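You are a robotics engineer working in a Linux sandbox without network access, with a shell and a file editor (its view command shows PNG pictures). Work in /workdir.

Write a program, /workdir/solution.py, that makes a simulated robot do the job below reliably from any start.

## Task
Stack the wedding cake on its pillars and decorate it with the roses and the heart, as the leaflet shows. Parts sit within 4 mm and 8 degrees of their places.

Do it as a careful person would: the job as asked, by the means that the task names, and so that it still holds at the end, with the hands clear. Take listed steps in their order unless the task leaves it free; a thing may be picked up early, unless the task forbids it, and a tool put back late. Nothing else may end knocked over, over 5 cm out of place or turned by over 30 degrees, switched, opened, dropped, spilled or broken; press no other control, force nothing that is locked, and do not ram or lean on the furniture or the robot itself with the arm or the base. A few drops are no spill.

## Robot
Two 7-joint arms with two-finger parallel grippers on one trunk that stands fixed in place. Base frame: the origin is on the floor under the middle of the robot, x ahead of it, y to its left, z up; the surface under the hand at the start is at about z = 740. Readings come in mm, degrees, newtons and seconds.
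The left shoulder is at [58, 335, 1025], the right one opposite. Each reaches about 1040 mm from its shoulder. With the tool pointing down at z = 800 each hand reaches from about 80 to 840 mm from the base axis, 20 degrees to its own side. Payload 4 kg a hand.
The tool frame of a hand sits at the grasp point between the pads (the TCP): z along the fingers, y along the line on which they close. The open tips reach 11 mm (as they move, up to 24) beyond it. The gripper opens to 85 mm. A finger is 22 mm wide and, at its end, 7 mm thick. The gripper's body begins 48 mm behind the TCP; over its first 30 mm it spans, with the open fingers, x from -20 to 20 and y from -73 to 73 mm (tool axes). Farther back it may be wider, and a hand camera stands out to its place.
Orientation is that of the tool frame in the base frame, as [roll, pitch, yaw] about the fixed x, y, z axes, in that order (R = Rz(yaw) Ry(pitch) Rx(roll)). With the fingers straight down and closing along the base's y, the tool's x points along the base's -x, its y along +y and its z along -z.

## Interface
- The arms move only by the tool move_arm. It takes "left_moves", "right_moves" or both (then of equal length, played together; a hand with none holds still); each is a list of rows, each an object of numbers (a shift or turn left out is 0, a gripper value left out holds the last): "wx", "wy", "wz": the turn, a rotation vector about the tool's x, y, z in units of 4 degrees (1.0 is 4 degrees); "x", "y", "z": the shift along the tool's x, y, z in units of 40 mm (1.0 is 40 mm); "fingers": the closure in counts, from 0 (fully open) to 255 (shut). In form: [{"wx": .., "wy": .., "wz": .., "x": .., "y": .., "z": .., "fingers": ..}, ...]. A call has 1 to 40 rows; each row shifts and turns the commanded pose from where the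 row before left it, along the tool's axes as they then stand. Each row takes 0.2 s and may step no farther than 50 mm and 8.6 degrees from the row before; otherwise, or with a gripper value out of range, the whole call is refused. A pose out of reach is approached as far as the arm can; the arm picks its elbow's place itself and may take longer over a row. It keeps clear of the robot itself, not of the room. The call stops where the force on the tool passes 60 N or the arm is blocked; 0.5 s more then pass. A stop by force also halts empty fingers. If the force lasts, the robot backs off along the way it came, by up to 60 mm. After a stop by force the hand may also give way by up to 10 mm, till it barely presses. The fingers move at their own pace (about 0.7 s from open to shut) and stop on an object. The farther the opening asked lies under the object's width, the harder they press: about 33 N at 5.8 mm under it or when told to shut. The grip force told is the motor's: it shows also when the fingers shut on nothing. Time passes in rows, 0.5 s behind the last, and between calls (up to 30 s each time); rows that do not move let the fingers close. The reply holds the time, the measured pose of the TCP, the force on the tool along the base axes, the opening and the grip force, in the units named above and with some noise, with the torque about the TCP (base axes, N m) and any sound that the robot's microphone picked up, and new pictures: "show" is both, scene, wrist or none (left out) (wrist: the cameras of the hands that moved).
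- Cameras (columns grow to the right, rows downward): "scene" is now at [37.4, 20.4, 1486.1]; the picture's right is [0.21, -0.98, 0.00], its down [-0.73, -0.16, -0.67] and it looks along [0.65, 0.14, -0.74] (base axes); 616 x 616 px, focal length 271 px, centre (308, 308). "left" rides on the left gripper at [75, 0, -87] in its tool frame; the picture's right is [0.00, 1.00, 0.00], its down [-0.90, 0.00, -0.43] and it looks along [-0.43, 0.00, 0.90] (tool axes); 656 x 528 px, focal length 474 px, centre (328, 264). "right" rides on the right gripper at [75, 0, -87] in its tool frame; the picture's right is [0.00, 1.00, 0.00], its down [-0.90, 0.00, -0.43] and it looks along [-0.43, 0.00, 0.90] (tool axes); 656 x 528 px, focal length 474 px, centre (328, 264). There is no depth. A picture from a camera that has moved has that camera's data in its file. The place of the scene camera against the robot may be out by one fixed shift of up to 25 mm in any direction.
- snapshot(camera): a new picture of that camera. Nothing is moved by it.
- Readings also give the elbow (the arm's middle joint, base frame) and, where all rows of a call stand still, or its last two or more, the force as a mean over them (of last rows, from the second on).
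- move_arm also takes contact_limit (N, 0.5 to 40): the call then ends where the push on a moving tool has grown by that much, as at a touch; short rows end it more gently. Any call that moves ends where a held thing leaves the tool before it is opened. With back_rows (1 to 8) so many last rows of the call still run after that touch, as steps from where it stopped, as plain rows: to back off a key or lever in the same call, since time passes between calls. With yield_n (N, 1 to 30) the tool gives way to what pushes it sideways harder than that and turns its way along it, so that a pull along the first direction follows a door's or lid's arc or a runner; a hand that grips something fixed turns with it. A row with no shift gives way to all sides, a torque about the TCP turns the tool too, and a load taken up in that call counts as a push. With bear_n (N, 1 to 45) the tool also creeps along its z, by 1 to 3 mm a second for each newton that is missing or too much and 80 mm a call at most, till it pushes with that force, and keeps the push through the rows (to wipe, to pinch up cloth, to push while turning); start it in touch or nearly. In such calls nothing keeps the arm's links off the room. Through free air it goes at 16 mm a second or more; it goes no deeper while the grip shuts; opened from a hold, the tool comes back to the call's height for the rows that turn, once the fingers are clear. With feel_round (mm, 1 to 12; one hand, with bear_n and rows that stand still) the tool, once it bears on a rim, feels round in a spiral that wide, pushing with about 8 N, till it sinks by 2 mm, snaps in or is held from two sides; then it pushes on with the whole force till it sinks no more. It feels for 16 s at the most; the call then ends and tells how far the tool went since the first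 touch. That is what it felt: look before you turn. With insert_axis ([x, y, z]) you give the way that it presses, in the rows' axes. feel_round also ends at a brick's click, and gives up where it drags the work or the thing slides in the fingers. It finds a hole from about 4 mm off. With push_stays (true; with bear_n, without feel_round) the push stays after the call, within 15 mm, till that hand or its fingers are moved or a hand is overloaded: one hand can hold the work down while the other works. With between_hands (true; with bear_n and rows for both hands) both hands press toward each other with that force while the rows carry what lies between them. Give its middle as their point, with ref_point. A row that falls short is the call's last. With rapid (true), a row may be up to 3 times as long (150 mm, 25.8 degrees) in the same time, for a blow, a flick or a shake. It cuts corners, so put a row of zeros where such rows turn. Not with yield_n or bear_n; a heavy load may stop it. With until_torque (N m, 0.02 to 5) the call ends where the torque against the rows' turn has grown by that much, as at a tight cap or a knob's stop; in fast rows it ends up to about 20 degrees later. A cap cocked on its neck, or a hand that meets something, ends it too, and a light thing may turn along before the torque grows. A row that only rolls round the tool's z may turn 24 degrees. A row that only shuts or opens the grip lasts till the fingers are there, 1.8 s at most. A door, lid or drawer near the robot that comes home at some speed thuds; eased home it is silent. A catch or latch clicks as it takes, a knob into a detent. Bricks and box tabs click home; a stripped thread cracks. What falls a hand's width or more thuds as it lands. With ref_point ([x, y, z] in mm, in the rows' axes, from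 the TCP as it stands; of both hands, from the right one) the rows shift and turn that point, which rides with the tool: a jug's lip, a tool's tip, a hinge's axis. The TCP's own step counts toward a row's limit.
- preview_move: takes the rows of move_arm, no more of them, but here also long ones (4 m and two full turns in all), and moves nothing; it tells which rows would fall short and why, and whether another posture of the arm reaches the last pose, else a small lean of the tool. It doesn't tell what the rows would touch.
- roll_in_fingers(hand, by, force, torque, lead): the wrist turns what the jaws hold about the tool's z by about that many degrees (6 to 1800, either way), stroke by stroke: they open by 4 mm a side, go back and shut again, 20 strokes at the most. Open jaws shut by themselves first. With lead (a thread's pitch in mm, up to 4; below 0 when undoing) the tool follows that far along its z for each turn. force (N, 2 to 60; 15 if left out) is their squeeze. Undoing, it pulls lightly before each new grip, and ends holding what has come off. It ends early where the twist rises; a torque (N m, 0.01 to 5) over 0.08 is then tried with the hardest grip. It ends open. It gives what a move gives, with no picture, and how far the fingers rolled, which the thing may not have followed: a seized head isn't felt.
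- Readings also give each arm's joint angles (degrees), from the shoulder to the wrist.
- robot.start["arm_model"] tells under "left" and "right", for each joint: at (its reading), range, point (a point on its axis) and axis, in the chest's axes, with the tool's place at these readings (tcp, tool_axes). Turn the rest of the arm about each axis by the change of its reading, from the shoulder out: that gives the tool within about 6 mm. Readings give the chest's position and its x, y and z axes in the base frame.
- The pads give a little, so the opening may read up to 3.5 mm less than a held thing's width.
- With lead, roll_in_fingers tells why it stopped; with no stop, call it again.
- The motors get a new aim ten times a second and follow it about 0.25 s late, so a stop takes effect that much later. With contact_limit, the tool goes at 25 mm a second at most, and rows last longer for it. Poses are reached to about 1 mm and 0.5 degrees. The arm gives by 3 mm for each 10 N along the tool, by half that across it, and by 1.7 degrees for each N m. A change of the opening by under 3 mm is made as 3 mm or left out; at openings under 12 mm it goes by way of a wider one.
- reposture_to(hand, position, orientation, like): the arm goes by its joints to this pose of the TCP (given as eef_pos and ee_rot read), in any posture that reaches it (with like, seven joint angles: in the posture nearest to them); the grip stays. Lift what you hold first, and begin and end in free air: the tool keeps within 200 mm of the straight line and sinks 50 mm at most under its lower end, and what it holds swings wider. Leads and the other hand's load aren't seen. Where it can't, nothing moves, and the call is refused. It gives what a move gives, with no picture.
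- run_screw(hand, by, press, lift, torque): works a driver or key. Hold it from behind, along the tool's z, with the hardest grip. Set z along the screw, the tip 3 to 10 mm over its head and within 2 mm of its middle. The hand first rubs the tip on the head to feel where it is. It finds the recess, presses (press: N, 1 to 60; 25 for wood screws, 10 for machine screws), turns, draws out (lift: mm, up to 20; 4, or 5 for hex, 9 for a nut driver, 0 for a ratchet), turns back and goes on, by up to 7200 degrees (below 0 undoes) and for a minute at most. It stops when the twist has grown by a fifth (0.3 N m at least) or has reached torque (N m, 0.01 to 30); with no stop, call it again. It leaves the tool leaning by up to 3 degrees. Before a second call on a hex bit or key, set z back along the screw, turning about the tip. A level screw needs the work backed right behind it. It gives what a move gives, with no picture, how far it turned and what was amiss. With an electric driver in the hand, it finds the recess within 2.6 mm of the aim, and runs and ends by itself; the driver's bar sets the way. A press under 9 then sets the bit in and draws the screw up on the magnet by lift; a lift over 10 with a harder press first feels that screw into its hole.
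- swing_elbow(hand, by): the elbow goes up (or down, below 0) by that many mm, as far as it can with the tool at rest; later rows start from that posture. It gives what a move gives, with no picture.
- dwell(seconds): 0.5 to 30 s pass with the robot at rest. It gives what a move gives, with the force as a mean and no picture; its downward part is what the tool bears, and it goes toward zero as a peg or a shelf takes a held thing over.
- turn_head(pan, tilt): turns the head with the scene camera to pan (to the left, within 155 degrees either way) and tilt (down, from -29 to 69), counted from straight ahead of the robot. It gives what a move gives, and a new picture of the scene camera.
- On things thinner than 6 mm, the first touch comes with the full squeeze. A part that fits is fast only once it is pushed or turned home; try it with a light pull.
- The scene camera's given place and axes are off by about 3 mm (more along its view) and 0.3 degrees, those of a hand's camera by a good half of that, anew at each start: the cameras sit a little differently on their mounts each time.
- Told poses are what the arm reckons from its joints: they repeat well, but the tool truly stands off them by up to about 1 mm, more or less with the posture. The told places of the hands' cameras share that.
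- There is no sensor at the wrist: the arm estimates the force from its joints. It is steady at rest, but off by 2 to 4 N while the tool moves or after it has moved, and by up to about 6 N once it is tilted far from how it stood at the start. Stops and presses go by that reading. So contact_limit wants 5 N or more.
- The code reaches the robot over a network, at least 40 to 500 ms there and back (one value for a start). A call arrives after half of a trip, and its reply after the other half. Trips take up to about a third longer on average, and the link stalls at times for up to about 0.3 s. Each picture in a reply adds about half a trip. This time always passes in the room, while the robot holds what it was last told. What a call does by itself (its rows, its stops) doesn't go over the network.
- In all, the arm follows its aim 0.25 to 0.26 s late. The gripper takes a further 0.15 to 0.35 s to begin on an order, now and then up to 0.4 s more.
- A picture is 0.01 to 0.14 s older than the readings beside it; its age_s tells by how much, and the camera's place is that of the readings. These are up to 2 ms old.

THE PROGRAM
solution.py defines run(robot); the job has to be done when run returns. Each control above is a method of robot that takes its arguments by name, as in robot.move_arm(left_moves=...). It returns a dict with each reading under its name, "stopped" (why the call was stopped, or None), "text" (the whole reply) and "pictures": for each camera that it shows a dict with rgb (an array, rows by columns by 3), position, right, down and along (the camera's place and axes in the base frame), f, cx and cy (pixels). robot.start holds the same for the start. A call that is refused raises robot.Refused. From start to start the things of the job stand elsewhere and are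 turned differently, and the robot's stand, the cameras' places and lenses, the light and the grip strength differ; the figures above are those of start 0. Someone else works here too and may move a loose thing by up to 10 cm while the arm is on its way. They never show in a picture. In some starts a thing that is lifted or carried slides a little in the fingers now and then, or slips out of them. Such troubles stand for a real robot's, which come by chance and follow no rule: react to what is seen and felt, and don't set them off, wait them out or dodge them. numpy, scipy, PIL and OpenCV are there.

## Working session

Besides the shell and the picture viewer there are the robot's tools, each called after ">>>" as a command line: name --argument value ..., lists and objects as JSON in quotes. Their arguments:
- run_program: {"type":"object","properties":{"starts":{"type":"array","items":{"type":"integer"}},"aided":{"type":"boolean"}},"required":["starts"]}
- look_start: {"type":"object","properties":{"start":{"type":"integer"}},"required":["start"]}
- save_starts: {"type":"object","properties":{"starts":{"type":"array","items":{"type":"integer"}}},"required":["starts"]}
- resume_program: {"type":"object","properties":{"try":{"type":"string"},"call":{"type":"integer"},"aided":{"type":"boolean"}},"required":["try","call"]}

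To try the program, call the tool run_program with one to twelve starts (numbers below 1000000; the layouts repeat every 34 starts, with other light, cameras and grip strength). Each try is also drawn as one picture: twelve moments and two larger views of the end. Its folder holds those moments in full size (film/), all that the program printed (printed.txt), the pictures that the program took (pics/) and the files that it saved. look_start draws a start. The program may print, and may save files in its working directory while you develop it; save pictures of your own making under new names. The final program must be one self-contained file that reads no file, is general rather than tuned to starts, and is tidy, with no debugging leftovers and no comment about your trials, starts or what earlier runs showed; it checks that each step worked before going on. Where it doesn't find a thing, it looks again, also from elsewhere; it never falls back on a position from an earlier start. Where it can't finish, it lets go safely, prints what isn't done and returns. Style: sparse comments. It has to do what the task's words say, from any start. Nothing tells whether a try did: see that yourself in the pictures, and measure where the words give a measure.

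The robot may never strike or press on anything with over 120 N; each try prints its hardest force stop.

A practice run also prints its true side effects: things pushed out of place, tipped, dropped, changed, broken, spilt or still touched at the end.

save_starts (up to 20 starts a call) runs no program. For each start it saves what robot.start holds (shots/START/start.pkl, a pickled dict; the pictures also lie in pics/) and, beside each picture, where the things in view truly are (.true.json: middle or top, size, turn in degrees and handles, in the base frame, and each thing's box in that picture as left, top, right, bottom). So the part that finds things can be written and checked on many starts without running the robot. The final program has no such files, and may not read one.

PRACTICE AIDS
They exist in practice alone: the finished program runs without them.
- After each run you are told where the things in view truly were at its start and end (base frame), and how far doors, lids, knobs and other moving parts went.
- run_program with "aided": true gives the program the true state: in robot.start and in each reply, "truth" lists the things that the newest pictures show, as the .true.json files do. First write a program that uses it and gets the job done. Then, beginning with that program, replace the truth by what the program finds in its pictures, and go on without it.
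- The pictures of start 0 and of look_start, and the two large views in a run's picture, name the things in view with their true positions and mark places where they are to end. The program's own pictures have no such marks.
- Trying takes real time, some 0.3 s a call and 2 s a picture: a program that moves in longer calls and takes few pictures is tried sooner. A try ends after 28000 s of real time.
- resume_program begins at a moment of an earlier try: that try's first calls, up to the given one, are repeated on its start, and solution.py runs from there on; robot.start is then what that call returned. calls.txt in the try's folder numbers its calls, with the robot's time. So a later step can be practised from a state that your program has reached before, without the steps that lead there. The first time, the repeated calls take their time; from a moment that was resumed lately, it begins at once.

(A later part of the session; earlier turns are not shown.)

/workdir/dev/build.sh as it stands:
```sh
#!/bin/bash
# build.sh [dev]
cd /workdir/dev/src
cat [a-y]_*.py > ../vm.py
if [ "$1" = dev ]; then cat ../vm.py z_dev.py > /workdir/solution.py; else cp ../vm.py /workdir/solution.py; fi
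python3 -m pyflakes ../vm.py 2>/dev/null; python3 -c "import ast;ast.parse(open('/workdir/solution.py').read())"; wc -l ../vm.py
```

```bash
cd /workdir/dev; cat src/d_job.py; cat src/z_dev.py; cat drop.py
```

```text
# The job

TRIES = 7
PARKED = {"right": Pose([330, -450, 1100], DOWN), "left": Pose([450, 480, 1130], leaning(35, 0))}
SEARCH = [np.array([x, y, TABLE + 50]) for x, y in
          ((530, -70), (560, 420), (680, 400), (600, 180), (440, 420), (440, 150), (640, -100), (720, 100), (620, 520))]
# Columns that stand for the kit to the left of the work.
KEEP_OUT = [(x, y, 45, TABLE + top) for x in range(550, 780, 40) for y, top in ((660, 45), (695, 125))]
SMALL_GRIP = Pose([0, 0, 12.5] - leaning(0, 15) @ [0, 0, 7.8], leaning(0, 15))
SMALL_WIDTH = 70


def viewpoint(target, heading, lean, distance):
    """The tool's pose from which the camera sees the target clear of the fingers."""
    R = leaning(heading, lean)
    return Pose(target - R @ (CAMERA_AT + CAMERA_AXES @ [0, -0.14, 0.99] * distance), R)


def pusher(centre, heading, gap=0):
    """The left hand upright behind the middle tier's plate, its fingers 56 apart."""
    return upright(centre, heading) @ Pose([76.6 + gap, 0, 3 + fingertip(56)], DOWN)


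def beneath(place):
    """Where the lifters are clear of the middle tier's plate."""
    return place.p - (4 if place.p[2] > TABLE + 5 else 0) * UP


@dataclass
class Hold:
    """The tool's pose on what it holds, points on that thing's outside, and the hole that it came from."""
    tool: Pose
    points: np.ndarray
    home: Site = None


class Job:
    def __init__(self, robot):
        self.arms, self.troubles = Arms(robot), (Trouble, robot.Refused)
        self.rack, self.bottom, self.middle, self.small = self.stands = make_stands()
        self.mount = Pose(CAMERA_AT, CAMERA_AXES)
        self.cast = colour_cast(robot.start["pictures"]["left"])
        self.hold, self.failures, self.chance = None, 0, np.random.default_rng(0)

    def steps(self):
        return [("finding the tiers and the rack", lambda: self.persist(self.survey)),
                ("the large rose", lambda: self.fill(self.bottom, LARGE_ROSE)),
                ("the small roses", lambda: self.fill(self.bottom, ROSE)),
                ("the long pillars", lambda: self.fill(self.bottom, LONG_PILLAR)),
                ("the middle tier", lambda: self.persist(self.stack_middle)),
                ("the short pillars", lambda: self.fill(self.middle, SHORT_PILLAR)),
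                ("the small tier", lambda: self.persist(self.stack_small)),
                ("the heart", lambda: self.fill(self.small, HEART))]

    def persist(self, step, *arguments):
        """Tries a step till it works, each time anew from the parking places."""
        for self.failures in range(TRIES):
            try:
                return step(*arguments)
            except self.troubles as trouble:
                if self.failures == TRIES - 1:
                    raise
                print(f"Trying again: {trouble}.")
                self.withdraw()

    def choose(self, options, lack):
        """The best of these scored options; the more often the step has failed, the more the choice varies."""
        if not options:
            raise Trouble(lack)
        return max(options, key=lambda option: option[0] + self.chance.normal(0, 0.6 * self.failures))[1]

    # Getting about

    def known(self, but=None):
        return [stand for stand in self.stands if stand.place and stand is not but]

    def columns(self, but=None, table=True):
        found = [column for stand in self.known(but) for column in stand.columns()]
        return np.array(found + KEEP_OUT + [(0, 0, 5000, TABLE if table else 0)])

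    def follow(self, goal, hand, opening=None, step=45, carried=None):
        """Goes by the shortest free route that the arm can follow, and says whether there was one."""
        widths = {round(self.arms.width(hand)), round(opening or self.arms.width(hand))}
        load = [self.hold.tool.inverse().at(self.hold.points)] if self.hold and hand == "left" else []
        points, columns = np.vstack([*map(hand_points, widths), *load]), self.columns(carried)
        free = (stops for margin, stops in product((22, 7), routes(self.arms.pose(hand), goal))
                if is_free(stops, points, columns, hand, margin))
        for stops in islice(free, 6):
            if self.arms.can_follow(stops, hand):
                stopped = self.arms.play({hand: through(stops, step)}, opening)
                if stopped or self.arms.pose(hand).distance(goal) > 8:
                    raise Trouble(f"the {hand} hand did not get there ({stopped})")
                return True
        return False

    def travel(self, goal, hand="left", opening=None):
        """Goes to the goal, if need be by way of the parking place, to turn the wrist or change the posture."""
        for _ in range(4):
            swing = winding(goal) - winding(self.arms.pose()) if hand == "left" else 0
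            if abs(swing) < 130 and self.follow(goal, hand, opening):
                return
            stop = PARKED[hand]
            if hand == "left":
                stop = Pose(stop.p, leaning(facing(stop.p) + winding(goal) - swing + np.clip(swing / 2, -120, 120), 0))
            if not self.follow(stop, hand) and self.arms.pose(hand).p[2] < 1160:
                break
            self.arms.reposture(stop, hand)
        raise Trouble(f"there is no free way for the {hand} hand")

    def withdraw(self):
        """Raises the hands off the work and parks them."""
        away = [hand for hand, parked in PARKED.items() if self.arms.pose(hand).distance(parked) > 8]
        for hand in away:
            self.arms.shift(np.clip(1170 - self.arms.pose(hand).p[2], 0, 90) * UP, 15, hand)
        for hand in away:
            with suppress(*self.troubles):
                self.travel(PARKED[hand], hand)
                self.arms.reposture(PARKED[hand], hand)

    # Looking

    def look(self):
        return View(self.arms.picture(), self.mount, self.cast)

    def look_at(self, target, distance, lean=10, aside=5):
        poses = [viewpoint(target, facing(target) + aside + turned, lean + more, distance)
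                 for turned, more in product(range(0, 100, 20), range(0, 50, 4))]
        self.travel(max(poses, key=lambda pose: (min(spare_reach(pose), 20), not cramped(pose))))
        return self.look()

    def update(self, stand, views, slack=0.5):
        """Corrects the stand's place from these views and returns the marks that they show."""
        others = [other for other in self.known(stand) if other.level == stand.level and other.radius > stand.radius]
        place, matches = identify(views, stand, stand.place, others)
        if matches:
            firm = slack < 1 and stand.place is not None and place.near(stand.place)
            stand.place = refine(matches, stand.place if firm else place, stand.level, slack, firm)
        return matches

    def confirm(self, stand, view):
        """Corrects the stand's place from a close view, which has to show it about where it was."""
        before = stand.place
        if not self.update(stand, [view]) or not stand.place.near(before):
            raise Trouble(f"the {stand.name} is not where it was")

    def inspect(self, stand):
        views = (self.look_at(stand.top(), 200 + stand.radius, 15, aside) for aside in (5, 30, 55))
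        return stand.place is not None and any(len(self.update(stand, [view])) >= 2 for view in views)

    def locate(self, stand):
        """Looks closely at the stand, and searches for it if it is not where it was."""
        if self.inspect(stand):
            return
        if stand.place and self.update(stand, [self.look_at(stand.top(), 380)]) and self.inspect(stand):
            return
        for spot in SEARCH if stand.level == TABLE else []:
            stand.place = None
            view = self.look_at(spot, 400)
            for missing in self.stands:
                if missing.place is None:
                    self.update(missing, [view])
            if self.inspect(stand):
                return
        raise Trouble(f"the {stand.name} is not to be seen")

    def calibrate(self):
        """Finds how the hand camera sits on its mount."""
        for spot in SEARCH:
            mount, misfit = fit_mount(self.look())
            if misfit < 0.8 and np.linalg.norm(mount.p - CAMERA_AT) < 6:
                self.mount = mount
                return
            self.look_at(spot, 400)
        raise Trouble("the camera does not see the fingers clearly")

    def survey(self):
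        for hand, parked in PARKED.items():
            self.arms.reposture(parked, hand)
        self.calibrate()
        self.update(self.bottom, [View(self.arms.robot.start["pictures"]["left"], self.mount, self.cast)])
        for stand in self.stands:
            self.locate(stand)

    # Roses, pillars and the heart

    def best_hold(self, stand, sites, tools):
        """The roomiest way to hold a part at one of the sites: site, heading and the tool's pose on the part."""
        found = []
        for site in sites:
            kind, hole = site.kind, stand.hole(site)
            columns = np.vstack([self.columns(stand), *stand.columns(body=False, without=site)])
            asides = [stand.place.yaw - facing(hole)] if kind is HEART else range(3, 70, 6)
            for aside, (rank, tool) in product(asides, enumerate(tools)):
                pose = upright(hole, facing(hole) + aside) @ tool
                room = clearance(pose.at(hand_points(kind.opening)), columns)
                reach = spare_reach(pose.moved((kind.height + 20) * UP))
                if room > 1.5 and reach > 0:
                    score = min(room, 10) + min(reach, 40) / 5 - abs(aside - 12) / 25 - 1.5 * rank
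                    found.append((score, (site, facing(hole) + aside, tool)))
        return self.choose(found, f"there is no room for the hand at the {stand.name}")

    def holding(self, kind):
        return -4 < self.arms.width() - kind.width < 7

    def look_at_held(self):
        """Takes a picture, and from it how the part now sits in the fingers."""
        kind, view = self.hold.home.kind, self.look()
        if not self.holding(kind):
            raise Trouble(f"the {kind.name} has left the fingers")
        self.hold.tool = fit_hold(view, kind, self.hold.tool)
        return view

    def take(self, kind):
        """Draws a part from the rack."""
        def gripping(up):
            return upright(rack.hole(site) + up * UP, heading) @ tool

        rack, arms = self.rack, self.arms
        self.locate(rack)
        sites = [site for site in rack.sites if site.kind is kind and site.filled]
        site, heading, tool = self.best_hold(rack, sites, kind.tools())
        self.travel(gripping(kind.height + 15), opening=kind.opening)
        before = rack.place
        if self.update(rack, [self.look()]) and not rack.place.near(before):
            raise Trouble("the rack is not where it was")
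        if arms.lower(gripping(4), 12, contact_limit=7) or arms.lower(gripping(0), 4, contact_limit=7):
            raise Trouble(f"the hand met something on its way to the {kind.name}")
        arms.grip(kind.width - 6)
        if abs(arms.width() - kind.width) > 3:
            arms.grip(kind.opening)
            raise Trouble(f"the fingers did not close on the {kind.name}")
        pose = arms.pose()
        self.hold, site.filled = Hold(tool, kind.points(), site), False
        if arms.shift((kind.spike + 8) * UP, 8):
            raise Trouble(f"the {kind.name} did not come out of the rack")
        self.travel(pose.moved((kind.spike + 70) * UP - 30 * ahead(heading)))
        before = rack.place
        if self.update(rack, [self.look()]) and rack.place.near(before):
            held = upright(rack.hole(site), heading).inverse() @ pose
            self.hold.tool = Pose(held.p * [1, 0, 1], leaning(0, np.degrees(np.arcsin(held.R[0, 2]))))
        self.look_at_held()

    def insert(self, stand, site):
        """Sets the held part into the hole and lets go."""
        def placing(up, back=0, aside=0):
            return upright(stand.hole(site), heading) @ Pose([-back, aside, up]) @ self.hold.tool

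        kind, arms = site.kind, self.arms
        _, heading, _ = self.best_hold(stand, [site], [self.hold.tool])
        self.travel(placing(kind.spike + 55, 90, 25 if kind is HEART else 0))
        if not self.update(stand, [self.look_at_held()]):
            self.locate(stand)
            raise Trouble(f"the {stand.name} is not where it was")
        for back in (0, 0, 2, -2):
            tool = self.hold.tool
            self.travel(placing(kind.spike + 20))
            self.confirm(stand, self.look_at_held())
            tip = tool.inverse().at([0, 0, -kind.spike])
            if self.hold.tool is not tool:
                continue
            for up, step in ((kind.spike + 3, 5), (kind.spike - 5, 1.5), (1.5, 4)):
                if arms.lower(placing(up, back), step, tip, contact_limit=6):
                    break
            height = arms.pose().p[2] - placing(0).p[2]
            if height < kind.spike - 10 and not hole_shows(self.look(), stand, site):
                break
            arms.shift((kind.spike + 20 - height) * UP, 8)
        else:
            raise Trouble(f"the {kind.name} does not go into its hole")
        arms.grip(kind.opening)
        site.filled = True
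        arms.go(placing(kind.height + 15), 12)
        if not standing(self.look(), stand, site):
            raise Trouble(f"the {kind.name} is not seen in its hole")
        self.hold = None

    def trace(self, stand, site):
        """Looks for a part that has left the fingers: in its hole, and where it came from."""
        for owner, hole in ((stand, site), (self.rack, self.hold.home)):
            target = owner.hole(hole) + hole.kind.height / 2 * UP
            hole.filled = any(standing(self.look_at(target, 220, 30, aside), owner, hole) for aside in (5, 25, 45))
            if hole.filled:
                self.hold = None
                return
        raise Trouble(f"the {site.kind.name} is lost")

    def fill_site(self, stand, site):
        if self.hold and not self.holding(site.kind):
            self.trace(stand, site)
        if not site.filled:
            if not self.hold:
                self.take(site.kind)
            self.insert(stand, site)

    def fill(self, stand, kind):
        sites = [site for site in stand.sites if site.kind is kind]
        for site in sorted(sites, key=lambda site: -np.linalg.norm((stand.hole(site) - SHOULDER["left"])[:2])):
            self.persist(self.fill_site, stand, site)

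    # The tiers

    def seat_on(self, stand, pillar):
        return stand.place @ Pose([0, 0, stand.height + pillar.height - 8])

    def check_seat(self, tier, seat):
        """Looks from two sides whether the tier sits on its pillars."""
        tier.level = seat.p[2]
        views = [self.look_at(tier.top(), 200, lean, aside) for lean, aside in ((30, 50), (25, 5))]
        if len(self.update(tier, views, slack=6)) < 4 and not self.inspect(tier):
            tier.place, tier.level = None, TABLE
< truncated lines 313-351 >
...   if ease > 0:
                options.append((min(room, 15) + min(ease, 20) / 2 - length / 20, (heading, length)))
        heading, length = self.choose(options, "there is no way to draw the middle tier into the open")
        self.travel(pusher(centre, heading, 6).moved(80 * UP), opening=56)
        for up in (52, 0):
            self.confirm(tier, self.look())
            if arms.lower(pusher(tier.place.p, heading, 6).moved(up * UP), 4, contact_limit=7):
                raise Trouble("the hand met something behind the middle tier")
        tier.place = tier.place.moved(-length * ahead(heading))
        arms.go(pusher(tier.place.p, heading), 6)
        arms.go(pusher(tier.place.p, heading, 8), 8)
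        arms.shift(80 * UP, 20)

    def reach_under_middle(self, across):
        tier, arms = self.middle, self.arms
        hands = Lifters(tier.place.p + 80 * UP, across, 30)
        for hand, pose in hands.poses().items():
            self.travel(pose, hand, OPEN)
        if tier.level == TABLE:
            self.confirm(tier, self.look())
        for up, gap in ((58, 26), (38, 22), (20, 17), (4, 12)):
            stopped = hands.move(arms, beneath(tier.place) + up * UP, gap, 4, contact_limit=7)
            if stopped or not in_place(self.look(), tier):
                hands.move(arms, hands.centre + 10 * UP, gap + 8, 6)
                raise Trouble("the middle tier is not where it was")
        hands.centre = beneath(tier.place)
        for hand, pose in hands.poses().items():
            arms.lower(pose, 3, (0, -OPEN / 2, 11), hand)
        return hands

    def carry_middle(self, goal, across):
        """Lifts the tier between both hands and sets it down at the goal, or back if something is amiss."""
        def over(place):
            return hands.move(arms, [*place.p[:2], top], -1, 12, across + wrap(place.yaw - start.yaw))

        def carried():
            view = self.look()
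            roses = [site for site in self.bottom.sites if site.kind is ROSE]
            on_cake = hands.centre[2] > TABLE + 100 and np.linalg.norm((hands.centre - self.bottom.place.p)[:2]) < 10
            return (has_ribbon(view, tier, Pose(hands.centre))
                    and (not on_cake or any(standing(view, self.bottom, site) for site in roses)))

        tier, arms = self.middle, self.arms
        hands = self.reach_under_middle(across)
        start = tier.place
        top = max(start.p[2], goal.p[2]) + 22
        hands.move(arms, hands.centre, -1, 2)
        hands.move(arms, start.p + 12 * UP, -1, 2)
        arrived = not over(start) and carried() and not over(goal) and carried()
        if not arrived:
            over(start)
        tier.place = goal if arrived else start
        hands.move(arms, tier.place.p + 10 * UP, -1, 4 if arrived else 12)
        hands.move(arms, beneath(tier.place), -1, 2, **{} if arrived else {"contact_limit": 8})
        hands.move(arms, hands.centre, 17, 3)
        if not arrived:
            raise Trouble("the middle tier was not carried to its place")
        self.withdraw()

    def stack_middle(self):
        tier = self.middle
        for _ in range(4):
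            for stand in (self.bottom, self.small, tier) if tier.level == TABLE else ():
                self.locate(stand)
            seat = self.seat_on(self.bottom, LONG_PILLAR)
            turned = upright(tier.place.p, seat.yaw)
            if across := self.lifting_line(tier.place, seat):
                self.carry_middle(seat, across)
                return self.check_seat(tier, seat)
            if abs(wrap(seat.yaw - tier.place.yaw)) > 8 and (across := self.lifting_line(tier.place, turned)):
                self.carry_middle(turned, across)
            else:
                self.push_middle()
        raise Trouble("there is no room for both hands at the middle tier")

    def small_heading(self, seat):
        """The roomiest side from which to take the small tier, such that the wrist can also set it down."""
        tier, options = self.small, []
        swing = wrap(seat.yaw - tier.place.yaw)
        columns = self.columns(tier, table=False) if tier.level == TABLE else np.array(KEEP_OUT)
        least = max(facing(tier.place.p), facing(seat.p) - swing) + 6
        for heading in np.arange(least, min(facing(tier.place.p), facing(seat.p) - swing) + 315, 8):
            at_seat = upright(seat.p + 30 * UP, heading + swing) @ SMALL_GRIP
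            poses = [upright(tier.place.p, heading) @ Pose([-back, 0, up]) @ SMALL_GRIP
                     for back, up in ((0, 0), (26, 0), (70, 70), (0, 120))]
            room = min(clearance(np.vstack([pose.at(hand_points(OPEN)) for pose in poses]), columns),
                       *(spare_reach(pose) - 5 for pose in [*poses, at_seat]))
            if room > 3:
                options.append((min(room, 15) - min(heading - least, 80) / 10, heading))
        return self.choose(options, "there is no room for the hand at the small tier")

    def take_small(self, heading):
        """Takes the small tier by its plate, with a squeeze too light to mark it."""
        def gripping(back, up):
            return upright(tier.place.p, heading) @ Pose([-back, 0, up]) @ SMALL_GRIP

        tier, arms = self.small, self.arms
        self.travel(gripping(70, 70), opening=OPEN)
        for back, up in ((55, 48), (42, 28), (26, 12), (26, 0), (4, 0), (0, 0)):
            if up > 20 and tier.level == TABLE:
                self.confirm(tier, self.look())
            elif back > 20 and not in_place(self.look(), tier):
                raise Trouble("the small tier is not where it was")
            if arms.lower(gripping(back, up), 4, contact_limit=7):
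                raise Trouble("the hand met something on its way to the small tier")
        for _ in range(4):
            arms.grip(SMALL_WIDTH)
            arms.wait(1.5)
            if arms.width() < SMALL_WIDTH + 2.5:
                break
            arms.grip(OPEN)
        slipped = 1.2 * np.clip(ribbon_shift(self.look(), tier, tier.place), -4, 4)
        place = upright(tier.place.p + slipped * ahead(heading), tier.place.yaw)
        self.hold = Hold(place.inverse() @ arms.pose(), np.vstack([ring(41, 0, 16), ring(41, 14, 16)]))
        arms.shift(24 * UP, 4)

    def small_sits_well(self):
        return abs(ribbon_shift(self.look(), self.small, self.arms.pose() @ self.hold.tool.inverse())) < 4.5

    def carry_small(self, place):
        return self.follow((place @ self.hold.tool).moved(30 * UP), "left", step=15, carried=self.small)

    def set_small_down(self, place):
        arms, pose = self.arms, place @ self.hold.tool
        arms.lower(pose.moved(12 * UP), 5)
        arms.lower(pose.moved(0.5 * UP), 2)
        arms.grip(OPEN)
        self.hold = None
        arms.shift(45 * ahead(pose.yaw), 8)

    def stack_small(self):
        tier = self.small
        for stand in (self.middle, tier) if tier.level == TABLE and not self.hold else ():
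            self.locate(stand)
        seat = self.seat_on(self.middle, SHORT_PILLAR)
        if not self.hold:
            self.take_small(self.small_heading(seat))
        if (self.small_sits_well() and self.carry_small(seat)
                and self.small_sits_well() and in_place(self.look(), self.middle)):
            self.set_small_down(seat)
        elif self.small_sits_well() or self.arms.squeeze() > 0.9:
            if self.carry_small(tier.place):
                self.set_small_down(tier.place)
            raise Trouble("the small tier was not carried to its place")
        self.hold, tier.place = None, seat
        self.check_seat(tier, seat)

    # The end

    def leave(self):
        """Returns what is still in the fingers to the rack, or lays it on the table, and parks the hands."""
        self.withdraw()
        if self.hold and self.hold.home and self.holding(self.hold.home.kind):
            with suppress(*self.troubles):
                self.insert(self.rack, self.hold.home)
            self.withdraw()
        if self.hold and (not self.hold.home or self.holding(self.hold.home.kind)):
            columns = self.columns(table=False)
            spot = max(grid([400], range(0, 400, 50), [TABLE]), key=lambda spot: clearance(spot[None], columns))
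            with suppress(*self.troubles):
                self.travel(upright(spot + 70 * UP, facing(spot) + 10) @ self.hold.tool)
                self.arms.shift(-70 * UP, 3, contact_limit=6)
                self.arms.grip(OPEN)
            self.hold = None
            self.withdraw()


def run(robot):
    job = Job(robot)
    steps = job.steps()
    for k, (_, step) in enumerate(steps):
        try:
            step()
        except job.troubles as trouble:
            print(f"Stopped: {trouble}. Not done: {', '.join(name for name, _ in steps[k:])}.")
            break
    job.leave()


# ---- development hooks ----
import pickle, time, traceback
np.set_printoptions(precision=1, suppress=True, linewidth=200)
_D = dict(n=0, pic=0, truth=[], log=[], last={}, job=None, tag='')
_LOG = open('dev.txt', 'w')
_NAME = {"bottom tier": "bottom cake tier", "middle tier": "middle cake tier", "small tier": "small cake tier"}


def _say(*a):
    print('[c%d t%.0f]' % (_D['n'], _D.get('t', 0)), *a, flush=True, file=_LOG)


class _Proxy:
    def __init__(s, robot):
        s._r, s.start, s.Refused = robot, robot.start, robot.Refused

    def __getattr__(s, name):
        def call(**kw):
            r = getattr(s._r, name)(**kw)
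            _D['n'] += 1
            _D['t'] = r.get('t', _D.get('t', 0))
            if r.get('truth'): _D['truth'] = r['truth']
            if r.get('pictures'):
                _D['pic'] += 1
            if name == 'preview_move' and 'short' in r['text']: _say('preview:', r['text'][:200])
            if r.get('stopped'): _say('STOP', r['stopped'][:110], 'F', r.get('left_force'), 'w', r.get('left_grip_width'))
            for k in r:
                if 'sound' in k.lower() or 'hear' in k.lower(): _say('SOUND', k, r[k])
            _D['log'].append(dict(n=_D['n'], pic=_D['pic'], name=name, tag=_D['tag'], kw={k: v for k, v in kw.items() if 'moves' not in k},
                                  reply={k: v for k, v in r.items() if k not in ('pictures', 'text')},
                                  cam={c: {a: b for a, b in p.items() if a != 'rgb'} for c, p in (r.get('pictures') or {}).items()},
                                  mount=(_D['job'].mount.p, _D['job'].mount.R) if _D['job'] else None))
            return r
        return call


def _wrap(cls, name, after=None, before=None):
    f = getattr(cls, name)
    def g(self, *a, **k):
        if before: before(self, *a, **k)
        r = f(self, *a, **k)
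        if after: after(self, r, *a, **k)
        return r
    setattr(cls, name, g)


def _after_update(job, m, stand, views, slack=0.5):
    err = ''
    for t in _D['truth']:
        if t['name'] == _NAME.get(stand.name) and stand.place is not None:
            err = 'err %s yaw %.1f' % (stand.place.p - [*t['centre'][:2], t['foot_top_z'][0]], wrap(stand.place.yaw - t['yaw'] - 90))
    if stand.name == 'rack' and stand.place is not None:
        e = [np.array(stand.hole(s)[:2]) - t['centre'][:2] for s in stand.sites if s.filled for t in _D['truth']
             if np.hypot(*(stand.hole(s)[:2] - t['centre'][:2])) < 12 and t['foot_top_z'][0] < 762]
        if e: err = 'err %s' % np.mean(e, 0)
    _say(' upd', stand.name, ''.join(x.mark.look[0] for x in m), None if stand.place is None else '%s %.1f' % (stand.place.p, stand.place.yaw), err, ('tilt %.1f' % stand.place.tilt) if slack > 2 and m else '')


def _after_look(job, view):
    tool = view.tool
    for t in _D['truth']:
        c = tool.inverse().at(t['centre'])
        if np.linalg.norm(c) < (110 if 'middle' in t['name'] else 60 if 'heart' in t['name'] else 45) and ('carry' in _D['tag'] if 'middle' in t['name'] else job.hold or 'small' in _D['tag']) and 'bottom' not in t['name']:
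            _say('   hand', t['name'], c, 'tilt', t['tilt'], 'yaw', t['yaw'], 'at', t['centre'], 'w', job.arms.width(), job.arms.state['left_gripper_force'])


def _tagger(name):
    def before(job, *a, **k):
        _D['tag'] = name + ' ' + ' '.join(getattr(x, 'name', '') or (('%d,%d' % (x.u, x.v)) if hasattr(x, 'u') else '') for x in a)
        _say('==', _D['tag'])
    return before


_wrap(Job, '__init__', lambda job, r, *a: _D.update(job=job))
_wrap(Job, 'update', _after_update)
_wrap(Job, 'look', _after_look)
for _n in ('take', 'insert', 'trace', 'push_middle', 'carry_middle', 'stack_small', 'check_seat'):
    _wrap(Job, _n, before=_tagger(_n))
_wrap(Job, 'calibrate', lambda job, r: _say('mount', job.mount.p - CAMERA_AT))
_run = run
_print = print


def print(*a, **k):
    if 'file' not in k: _say('PRINT', *a)
    _print(*a, **k)


_fit_hold = fit_hold


def fit_hold(view, kind, tool):
    new = _fit_hold(view, kind, tool)
    if new is not tool: _say('REFIT', kind.name, (tool @ new.inverse()).at([0, 0, -kind.spike]) + [0, 0, kind.spike], 'pitch', tool.turn_to(new))
    return new




_ribbon_shift = ribbon_shift


def ribbon_shift(*a):
    r = _ribbon_shift(*a)
    _say('   ribbon %.1f' % r)
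    return r


_hole_shows = hole_shows


def hole_shows(*a):
    r = _hole_shows(*a)
    if r: _say('HOLE SHOWS')
    return r


def run(robot):
    t0 = time.process_time()
    try:
        _run(_Proxy(robot))
    except Exception:
        traceback.print_exc()
    print(_D['tag'])
    _say('cpu', time.process_time() - t0)
    pickle.dump(_D['log'], open('log.pkl', 'wb'))


# practice only: let go of a carried part at a random moment
_R = np.random.default_rng()
_DROP = dict(p=0.3, left=None, most=99, kinds=None, span=(6, 48))
_getattr = _Proxy.__getattr__


def _dropping(s, name):
    call = _getattr(s, name)
    if name != 'move_arm': return call
    def move(**kw):
        job, rows_ = _D['job'], kw.get('left_moves')
        if _DROP['left'] is None or not rows_ or not (job.hold and job.hold.home) or 'fingers' in rows_[0]: return call(**kw)
        if _DROP['left'] >= len(rows_) - 3 or 'contact_limit' in kw:
            _DROP['left'] = max(0, _DROP['left'] - len(rows_) + 2)
            if 'contact_limit' in kw: _DROP['left'] = None
            return call(**kw)
        k, kind = _DROP['left'], job.hold.home.kind
        _DROP['left'] = None; _DROP['most'] -= 1
        rows_ = [dict(r) for r in rows_[:k + 3]]
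        rows_[k]['fingers'] = closure(kind.width + 6)
        call(**dict(kw, left_moves=rows_))
        r = call(left_moves=[dict(fingers=closure(kind.width - 6))])
        _say('DROPPED', kind.name, np.array(r['left_eef_pos']), r['left_grip_width'], r.get('heard'))
        return dict(r, stopped='the held thing left the tool')
    return move


_Proxy.__getattr__ = _dropping


def _arm_drop(job, kind):
    _DROP['left'] = int(_R.integers(*_DROP['span'])) if _R.random() < _DROP['p'] and _DROP['most'] > 0 and (not _DROP['kinds'] or kind.name in _DROP['kinds']) else None


_wrap(Job, 'take', before=_arm_drop)
```

```bash
cd /workdir/dev; sed -n 305,356p src/d_job.py; cat rec.py; cat e2.py; cat summ.py; cat ed.py
```

```text
        return stand.place @ Pose([0, 0, stand.height + pillar.height - 8])

    def check_seat(self, tier, seat):
        """Looks from two sides whether the tier sits on its pillars."""
        tier.level = seat.p[2]
        views = [self.look_at(tier.top(), 200, lean, aside) for lean, aside in ((30, 50), (25, 5))]
        if len(self.update(tier, views, slack=6)) < 4 and not self.inspect(tier):
            tier.place, tier.level = None, TABLE
            raise Trouble(f"the {tier.name} is not to be seen on its pillars")
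        if tier.place.distance(seat) > 3.2 or tier.place.tilt > 2.5 or abs(wrap(tier.place.yaw - seat.yaw)) > 6:
            raise Trouble(f"the {tier.name} does not sit on its pillars")
        tier.place = upright([*tier.place.p[:2], seat.p[2]], tier.place.yaw)

    def lifting_room(self, centre, across):
        """How well both hands fit at the middle tier if it stands there; below zero they do not."""
        columns, spare = self.columns(self.middle, table=False), []
        for gap, up in ((0, 0), (15, 0), (30, 80)):
            for hand, pose in Lifters(centre + up * UP, across, gap).poses().items():
                spare += [spare_reach(pose, hand) - 12, clearance(pose.at(hand_points(OPEN)), columns) - 10]
        return min(spare)

    def lifting_line(self, start, goal):
        """The best direction from the right hand to the left for carrying the tier between these places."""
        swing = wrap(goal.yaw - start.yaw)
        options = []
        for across in range(65, 116, 5):
            room = min(self.lifting_room(start.p, across), self.lifting_room(goal.p, across + swing))
            if room > 0 and 65 <= across + swing <= 115:
                options.append((min(room, 25) - abs(across + swing / 2 - 88) / 3, across))
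        return self.choose(options, "") if options else None

    def push_middle(self):
        """Draws the middle tier toward the robot, to where there is room for both hands."""
        tier, arms = self.middle, self.arms
        centre, columns = tier.place.p, self.columns(tier, table=False)
        options = []
        for aside, length in product(range(3, 75, 6), range(30, 300, 15)):
            heading = facing(centre) + aside
            goal = centre - length * ahead(heading)
            if goal[0] < 370 or heading < facing(goal) + 2:
                continue
            start = pusher(centre, heading, 6)
            way = np.linspace(centre, goal, 12)
            room = min(clearance(start.at(hand_points(56)), columns), clearance(way, columns) - PLATE,
                       spare_reach(start.moved(80 * UP)))
            ease = min(self.lifting_room(goal, across) for across in (75, 100)) if room > 3 else 0
            if ease > 0:
                options.append((min(room, 15) + min(ease, 20) / 2 - length / 20, (heading, length)))
        heading, length = self.choose(options, "there is no way to draw the middle tier into the open")
        self.travel(pusher(centre, heading, 6).moved(80 * UP), opening=56)
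        for up in (52, 0):
            self.confirm(tier, self.look())
from vm import *
import pickle,glob,json,os
np.set_printoptions(precision=2,suppress=True,linewidth=170)
def pictures(run):
    L=pickle.load(open(run+'/log.pkl','rb')); fs=sorted(glob.glob(run+'/pics/*_left.png'),key=lambda f:int(os.path.basename(f).split('_')[0]))
    E=[e for e in L if 'left' in e['cam']]
    fs=fs[len(fs)-len(E):]; st=None; k=0; out=[]
    for e in L:
        if 'left_eef_pos' in e['reply']: st=e['reply']
        if 'left' in e['cam']:
            out.append(dict(n=e['n'],tag=e['tag'],cam=e['cam']['left'],file=fs[k],state=st,truth=e['reply'].get('truth'),mount=Pose(*e['mount']),extra=e.get('extra'))); k+=1
    return out
def pic(e): return dict(e['cam'],rgb=cv2.imread(e['file'])[:,:,::-1].copy())
def startpic(run):
    s=run.rstrip('/').split('start')[-1]; f=f'/workdir/shots/{s}/start.pkl'
    return pickle.load(open(f,'rb'))['pictures']['left'] if os.path.exists(f) else pickle.load(open(run+'/start.pkl','rb'))
def sheet(I,cols,name='/tmp/m.png'):
    I=list(I)
    while len(I)%cols: I.append(I[0]*0)
    cv2.imwrite(name,np.vstack([np.hstack(I[i:i+cols]) for i in range(0,len(I),cols)]))


# practice only: let go of a carried part at a random moment
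_R = np.random.default_rng()
_DROP = dict(p=0.3, left=None, most=99, kinds=None, span=(6, 48))
_getattr = _Proxy.__getattr__


def _dropping(s, name):
    call = _getattr(s, name)
    if name != 'move_arm': return call
    def move(**kw):
        job, rows_ = _D['job'], kw.get('left_moves')
        if _DROP['left'] is None or not rows_ or not (job.hold and job.hold.home) or 'fingers' in rows_[0]: return call(**kw)
        if _DROP['left'] >= len(rows_) - 3 or 'contact_limit' in kw:
            _DROP['left'] = max(0, _DROP['left'] - len(rows_) + 2)
            if 'contact_limit' in kw: _DROP['left'] = None
            return call(**kw)
        k, kind = _DROP['left'], job.hold.home.kind
        _DROP['left'] = None; _DROP['most'] -= 1
        rows_ = [dict(r) for r in rows_[:k + 3]]
        rows_[k]['fingers'] = closure(kind.width + 6)
        call(**dict(kw, left_moves=rows_))
        r = call(left_moves=[dict(fingers=closure(kind.width - 6))])
        _say('DROPPED', kind.name, np.array(r['left_eef_pos']), r['left_grip_width'], r.get('heard'))
        return dict(r, stopped='the held thing left the tool')
    return move


_Proxy.__getattr__ = _dropping


def _arm_drop(job, kind):
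    _DROP['left'] = int(_R.integers(*_DROP['span'])) if _R.random() < _DROP['p'] and _DROP['most'] > 0 and (not _DROP['kinds'] or kind.name in _DROP['kinds']) else None


_wrap(Job, 'take', before=_arm_drop)
_DROP.update(p=1, span=(4, 26))


def _exp(robot):
    job = Job(robot); arms = job.arms
    job.survey()
    B = job.bottom
    plan = [(LARGE_ROSE, 0.4), (ROSE, 0.0), (ROSE, 0.6), (ROSE, 1), (LONG_PILLAR, 0), (LONG_PILLAR, 1), (LONG_PILLAR, .6), (SHORT_PILLAR, 1), (SHORT_PILLAR, .5), (HEART, 1)]
    used = []
    for kind, p in plan:
        _DROP['p'] = p
        sites = [s for s in B.sites if s.kind is (kind if kind in ROSES else LONG_PILLAR) and not s.filled]
        site = sites[_R.integers(len(sites))]
        try:
            job.take(kind)
            if kind in (SHORT_PILLAR, HEART):
                place = upright(B.hole(site) + 130 * UP, facing(B.hole(site)) + 12)
                job.travel(place @ Pose([-90, 0, 0]) @ job.hold.tool); job.travel(place @ job.hold.tool)
                if job.holding(kind): arms.grip(kind.opening); raise Trouble('let go')
            job.insert(B, site)
        except job.troubles as t:
            if not job.hold: print('skip', t); continue
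            spot = np.array([*arms.pose().p[:2], TABLE + 40]); job.hold = None
            arms.shift(50 * UP, 15, opening=OPEN); arms.wait(2)
            _D['tag'] = 'fallen ' + kind.name; _say('==', _D['tag'], spot)
            for dist, lean, aside in ((330, 0, 5), (330, 10, 60)):
                with suppress(*job.troubles): job.look_at(spot, dist, lean, aside)
                _D['log'][-1]['extra'] = dict(spot=spot, stands=[(s.place.p, s.place.R, [x.filled for x in s.sites]) for s in job.stands])
            for t in _D['truth']:
                if t['tilt'] > 8 and 'cake' not in t['name'] and t['centre'][1] < 600 and t['centre'][1] > -330 and t['centre'] not in used:
                    used.append(t['centre']); _say('LIES', t)
    job.withdraw()
_run = _exp
import sys,re,glob,pickle,numpy as np
for d in sys.argv[1:]:
    print('#',d); tag=''; first=None; last={}
    for l in open(d+'/dev.txt'):
        l=l.rstrip(); c=l.split()[0][1:]
        if '==' in l:
            tag=l.split('==')[1].strip()
            if 'take' in tag or 'carry' in tag or 'stack_small' in tag: first=None
        elif ' upd ' in l:
            m=re.match(r'.*upd (\w+)( tier)? (\w*) +\[(.*?)\] (\S+)',l)
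            if m:
                p=np.array(m[4].split(),float); n=m[1]
                if n in last and np.linalg.norm(p-last[n])>5 and p[2]<745 and 'push' not in tag: print('  MOVED',c,tag,n,last[n],p)
                last[n]=p
                e=re.search(r'err \[(.*?)\]',l)
                if e and np.abs(np.array(e[1].split(),float)).max()>3.2 and int(c[1:])>20: print('  ERR',tag,'|',l[:110])
                if 'tilt' in l: print('  ',l[:120])
        elif ']    hand ' in l:
            m=re.match(r'.*hand (.*?) \[(.*?)\] tilt (\d+)',l); p=np.array(m[2].split(),float)
            if first is None or first[0]!=m[1]: first=(m[1],p)
            if 'tier' in m[1]:
                if int(m[3])>1 and (first[0],m[3])!=last.get('t'): print('  TILT',l[:110])
                last['t']=(first[0],m[3])
            elif np.linalg.norm(p-first[1])>1.9 or int(m[3])>2: print('  SLIDE',tag,first[1],'|',l[:110])
        else: print('  ',tag,'|',l[:150].replace('the force on the tool changed by as much as was asked; the commanded pose now li','touch'))
class F:
    def __init__(s,n): s.p='/workdir/dev/src/'+n+'.py'; s.s=open(s.p).read()
    def __call__(s,a,b):
        assert s.s.count(a)==1,(s.s.count(a),a); s.s=s.s.replace(a,b); open(s.p,'w').write(s.s)
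    def between(s,a,b,new):
        assert s.s.count(a)==1,(s.s.count(a),a); i=s.s.index(a); j=s.s.index(b,i+1) if b else len(s.s); s.s=s.s[:i]+new+s.s[j:]; open(s.p,'w').write(s.s)
A,B,C,D,Z=(F(n) for n in('a_model','b_vision','c_moving','d_job','z_dev'))
```

```bash
cd /workdir/dev; cp -r src src_v3; ./build.sh; ls /workdir; ls /workdir/runs | tail -30; nproc; free -g
```

```text
1239 ../vm.py
dev
pics
runs
shots
solution.py
start0
023_start36
024_start12
024_start18
024_start39
024_start40
025_start12
025_start13
025_start18
025_start39
025_start41
025_start42
026_start0
027_start0
027_start102
027_start34
027_start68
028_start43
028_start44
028_start45
028_start46
028_start47
028_start48
028_start49
028_start50
029_start1
029_start11
029_start16
029_start19
029_start4
029_start8
2
               total        used        free      shared  buff/cache   available
Mem:               3           0           3           0           0           3
Swap:              0           0           0
```

>>> run_program --starts '[51,52,53,69]' --aided false

```text
start 51: the program ran to its end; ended at 698 s after 513 calls; force stops 0; side effects: none; picture: runs/030_start51/film.png
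truly, at the start (base frame, mm): bottom cake tier middle [649.0, 181.0, 781.0], turned -84.0 degrees; middle cake tier middle [544.0, 418.0, 773.0], turned -109.0 degrees; small cake tier middle [731.0, 433.0, 769.0], turned -80.0 degrees; long pillar middle [663.0, -1.0, 802.0], turned -85.0 degrees; short pillar middle [611.0, -5.0, 796.0], turned -85.0 degrees; sugar rose middle [508.0, -14.0, 781.0], turned -85.0 degrees; long pillar middle [667.0, -51.0, 802.0], turned -85.0 degrees; short pillar middle [615.0, -55.0, 796.0], turned -85.0 degrees; sugar rose middle [512.0, -64.0, 781.0], turned -85.0 degrees; long pillar middle [672.0, -100.0, 802.0], turned -85.0 degrees; short pillar middle [620.0, -105.0, 796.0], turned -85.0 degrees; sugar rose middle [516.0, -114.0, 781.0], turned -85.0 degrees; long pillar middle [676.0, -150.0, 802.0], turned -85.0 degrees; short pillar middle [624.0, -155.0, 796.0], turned -85.0 degrees; sugar rose middle [520.0, -164.0, 781.0], turned -85.0 degrees; large sugar rose middle [561.0, -35.0, 783.0], turned -85.0 degrees
truly, at the end (base frame, mm): bottom cake tier middle [649.0, 181.0, 781.0], turned -84.0 degrees; middle cake tier middle [650.0, 182.0, 920.0], turned -85.0 degrees; small cake tier middle [650.0, 182.0, 1027.0], turned -86.0 degrees; sugar rose middle [656.0, 111.0, 821.0], turned -62.0 degrees; long pillar middle [618.0, 141.0, 842.0], turned -83.0 degrees; short pillar middle [627.0, 200.0, 967.0], turned -115.0 degrees; sugar rose middle [643.0, 250.0, 821.0], turned -46.0 degrees; long pillar middle [610.0, 213.0, 842.0], turned -81.0 degrees; short pillar middle [631.0, 159.0, 967.0], turned -84.0 degrees; sugar rose middle [579.0, 173.0, 821.0], turned -53.0 degrees; heart topper middle [651.0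, 181.0, 1071.0], turned -85.0 degrees; gingerbread fence middle [585.0, 659.0, 774.0], turned -90.0 degrees; striped candy stick middle [535.0, 695.0, 770.0], turned -90.0 degrees; lower tree half middle [630.0, 653.0, 781.0], turned -90.0 degrees; spacer ring middle [580.0, -465.0, 745.0], turned -90.0 degrees; ribbed ring middle [580.0, -375.0, 747.0], turned -90.0 degrees

start 52: the program ran to its end; ended at 764 s after 513 calls; force stops 0; side effects: none; picture: runs/030_start52/film.png
truly, at the start (base frame, mm): bottom cake tier middle [609.0, 189.0, 781.0], turned -82.0 degrees; middle cake tier middle [489.0, 416.0, 773.0], turned -101.0 degrees; small cake tier middle [667.0, 444.0, 769.0], turned -61.0 degrees; long pillar middle [607.0, -38.0, 802.0], turned -106.0 degrees; short pillar middle [557.0, -24.0, 796.0], turned -106.0 degrees; sugar rose middle [457.0, 5.0, 781.0], turned -106.0 degrees; long pillar middle [593.0, -86.0, 802.0], turned -106.0 degrees; short pillar middle [543.0, -72.0, 796.0], turned -106.0 degrees; sugar rose middle [443.0, -43.0, 781.0], turned -106.0 degrees; long pillar middle [579.0, -134.0, 802.0], turned -106.0 degrees; short pillar middle [529.0, -120.0, 796.0], turned -106.0 degrees; sugar rose middle [429.0, -91.0, 781.0], turned -106.0 degrees; long pillar middle [565.0, -182.0, 802.0], turned -106.0 degrees; short pillar middle [515.0, -168.0, 796.0], turned -106.0 degrees; sugar rose middle [415.0, -139.0, 781.0], turned -106.0 degrees; large sugar rose middle [500.0, -33.0, 783.0], turned -106.0 degrees
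truly, at the end (base frame, mm): bottom cake tier middle [609.0, 189.0, 781.0], turned -82.0 degrees; middle cake tier middle [610.0, 191.0, 920.0], turned -82.0 degrees; small cake tier middle [610.0, 191.0, 1027.0], turned -81.0 degrees; sugar rose middle [540.0, 180.0, 821.0], turned -84.0 degrees; long pillar middle [578.0, 149.0, 842.0], turned -80.0 degrees; sugar rose middle [599.0, 259.0, 821.0], turned -125.0 degrees; long pillar middle [568.0, 220.0, 842.0], turned -83.0 degrees; short pillar middle [586.0, 208.0, 967.0], turned -117.0 degrees; sugar rose middle [618.0, 121.0, 821.0], turned -140.0 degrees; short pillar middle [592.0, 168.0, 967.0], turned -86.0 degrees; large sugar rose middle [609.0, 190.0, 823.0], turned -80.0 degrees; heart topper middle [610.0, 191.0, 1071.0], turned -81.0 degrees; gingerbread fence middle [585.0, 659.0, 774.0], turned -90.0 degrees; striped candy stick middle [535.0, 695.0, 770.0], turned -90.0 degrees; lower tree half middle [630.0, 653.0, 781.0], turned -90.0 degrees; spacer ring middle [580.0, -465.0, 745.0], turned -90.0 degrees

start 53: the program ran to its end; ended at 919 s after 549 calls; force stops 0; side effects: none; picture: runs/030_start53/film.png
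truly, at the start (base frame, mm): bottom cake tier middle [661.0, 169.0, 781.0], turned -87.0 degrees; middle cake tier middle [565.0, 434.0, 773.0], turned -89.0 degrees; small cake tier middle [713.0, 400.0, 769.0], turned -99.0 degrees; long pillar middle [695.0, -46.0, 802.0], turned -97.0 degrees; short pillar middle [643.0, -40.0, 796.0], turned -97.0 degrees; sugar rose middle [540.0, -28.0, 781.0], turned -97.0 degrees; long pillar middle [689.0, -96.0, 802.0], turned -97.0 degrees; short pillar middle [637.0, -90.0, 796.0], turned -97.0 degrees; sugar rose middle [534.0, -78.0, 781.0], turned -97.0 degrees; long pillar middle [683.0, -146.0, 802.0], turned -97.0 degrees; short pillar middle [632.0, -140.0, 796.0], turned -97.0 degrees; sugar rose middle [528.0, -128.0, 781.0], turned -97.0 degrees; long pillar middle [678.0, -195.0, 802.0], turned -97.0 degrees; short pillar middle [626.0, -189.0, 796.0], turned -97.0 degrees; sugar rose middle [523.0, -177.0, 781.0], turned -97.0 degrees; large sugar rose middle [589.0, -59.0, 783.0], turned -97.0 degrees
truly, at the end (base frame, mm): bottom cake tier middle [661.0, 169.0, 781.0], turned -87.0 degrees; middle cake tier middle [661.0, 168.0, 920.0], turned -87.0 degrees; small cake tier middle [651.0, 402.0, 769.0], turned 7.0 degrees; short pillar middle [683.0, 147.0, 968.0], turned -82.0 degrees; short pillar middle [681.0, 190.0, 968.0], turned -82.0 degrees; sugar rose middle [665.0, 99.0, 821.0], turned -70.0 degrees; long pillar middle [627.0, 131.0, 842.0], turned -89.0 degrees; short pillar middle [639.0, 187.0, 968.0], turned -116.0 degrees; sugar rose middle [658.0, 239.0, 821.0], turned -54.0 degrees; long pillar middle [624.0, 203.0, 842.0], turned -84.0 degrees; short pillar middle [641.0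, 145.0, 968.0], turned -85.0 degrees; sugar rose middle [591.0, 165.0, 821.0], turned -65.0 degrees; large sugar rose middle [661.0, 169.0, 823.0], turned -81.0 degrees; heart topper middle [577.0, -159.0, 796.0], turned -97.0 degrees; gingerbread fence middle [585.0, 659.0, 774.0], turned -90.0 degrees; striped candy stick middle [535.0, 695.0, 770.0], turned -90.0 degrees
Trying again: the middle tier is not where it was.
Trying again: there is no free way for the left hand.
Trying again: the small tier is not where it was.
Trying again: the small tier is not where it was.
Trying again: the small tier is not where it was.
Trying again: the small tier is not where it was.
Trying again: the small tier is not where it was.
Stopped: the small tier is not where it was. Not done: the small tier, the heart.

start 69: the program ran to its end; ended at 702 s after 516 calls; force stops 0; side effects: none; picture: runs/030_start69/film.png
truly, at the start (base frame, mm): bottom cake tier middle [641.0, 198.0, 781.0], turned -97.0 degrees; middle cake tier middle [572.0, 417.0, 773.0], turned -88.0 degrees; small cake tier middle [736.0, 405.0, 769.0], turned -71.0 degrees; long pillar middle [667.0, -27.0, 802.0], turned -102.0 degrees; short pillar middle [616.0, -17.0, 796.0], turned -102.0 degrees; sugar rose middle [514.0, 4.0, 781.0], turned -102.0 degrees; long pillar middle [657.0, -76.0, 802.0], turned -102.0 degrees; short pillar middle [606.0, -66.0, 796.0], turned -102.0 degrees; sugar rose middle [504.0, -45.0, 781.0], turned -102.0 degrees; long pillar middle [647.0, -125.0, 802.0], turned -102.0 degrees; short pillar middle [596.0, -115.0, 796.0], turned -102.0 degrees; sugar rose middle [494.0, -94.0, 781.0], turned -102.0 degrees; long pillar middle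 [637.0, -174.0, 802.0], turned -102.0 degrees; short pillar middle [586.0, -164.0, 796.0], turned -102.0 degrees; sugar rose middle [484.0, -143.0, 781.0], turned -102.0 degrees; large sugar rose middle [560.0, -31.0, 783.0], turned -102.0 degrees
truly, at the end (base frame, mm): bottom cake tier middle [641.0, 198.0, 781.0], turned -97.0 degrees; middle cake tier middle [641.0, 199.0, 920.0], turned -97.0 degrees; small cake tier middle [640.0, 199.0, 1027.0], turned -97.0 degrees; short pillar middle [659.0, 176.0, 967.0], turned -82.0 degrees; sugar rose middle [571.0, 207.0, 821.0], turned -80.0 degrees; long pillar middle [601.0, 166.0, 842.0], turned -96.0 degrees; long pillar middle [610.0, 238.0, 842.0], turned -92.0 degrees; short pillar middle [622.0, 222.0, 967.0], turned -113.0 degrees; sugar rose middle [632.0, 128.0, 821.0], turned -138.0 degrees; short pillar middle [618.0, 182.0, 967.0], turned -83.0 degrees; heart topper middle [640.0, 199.0, 1071.0], turned -96.0 degrees; gingerbread fence middle [585.0, 659.0, 774.0], turned -90.0 degrees; striped candy stick middle [535.0, 695.0, 770.0], turned -90.0 degrees; lower tree half middle [630.0, 653.0, 781.0], turned -90.0 degrees; spacer ring middle [580.0, -465.0, 745.0], turned -90.0 degrees; ribbed ring middle [580.0, -375.0, 747.0], turned -90.0 degrees
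```

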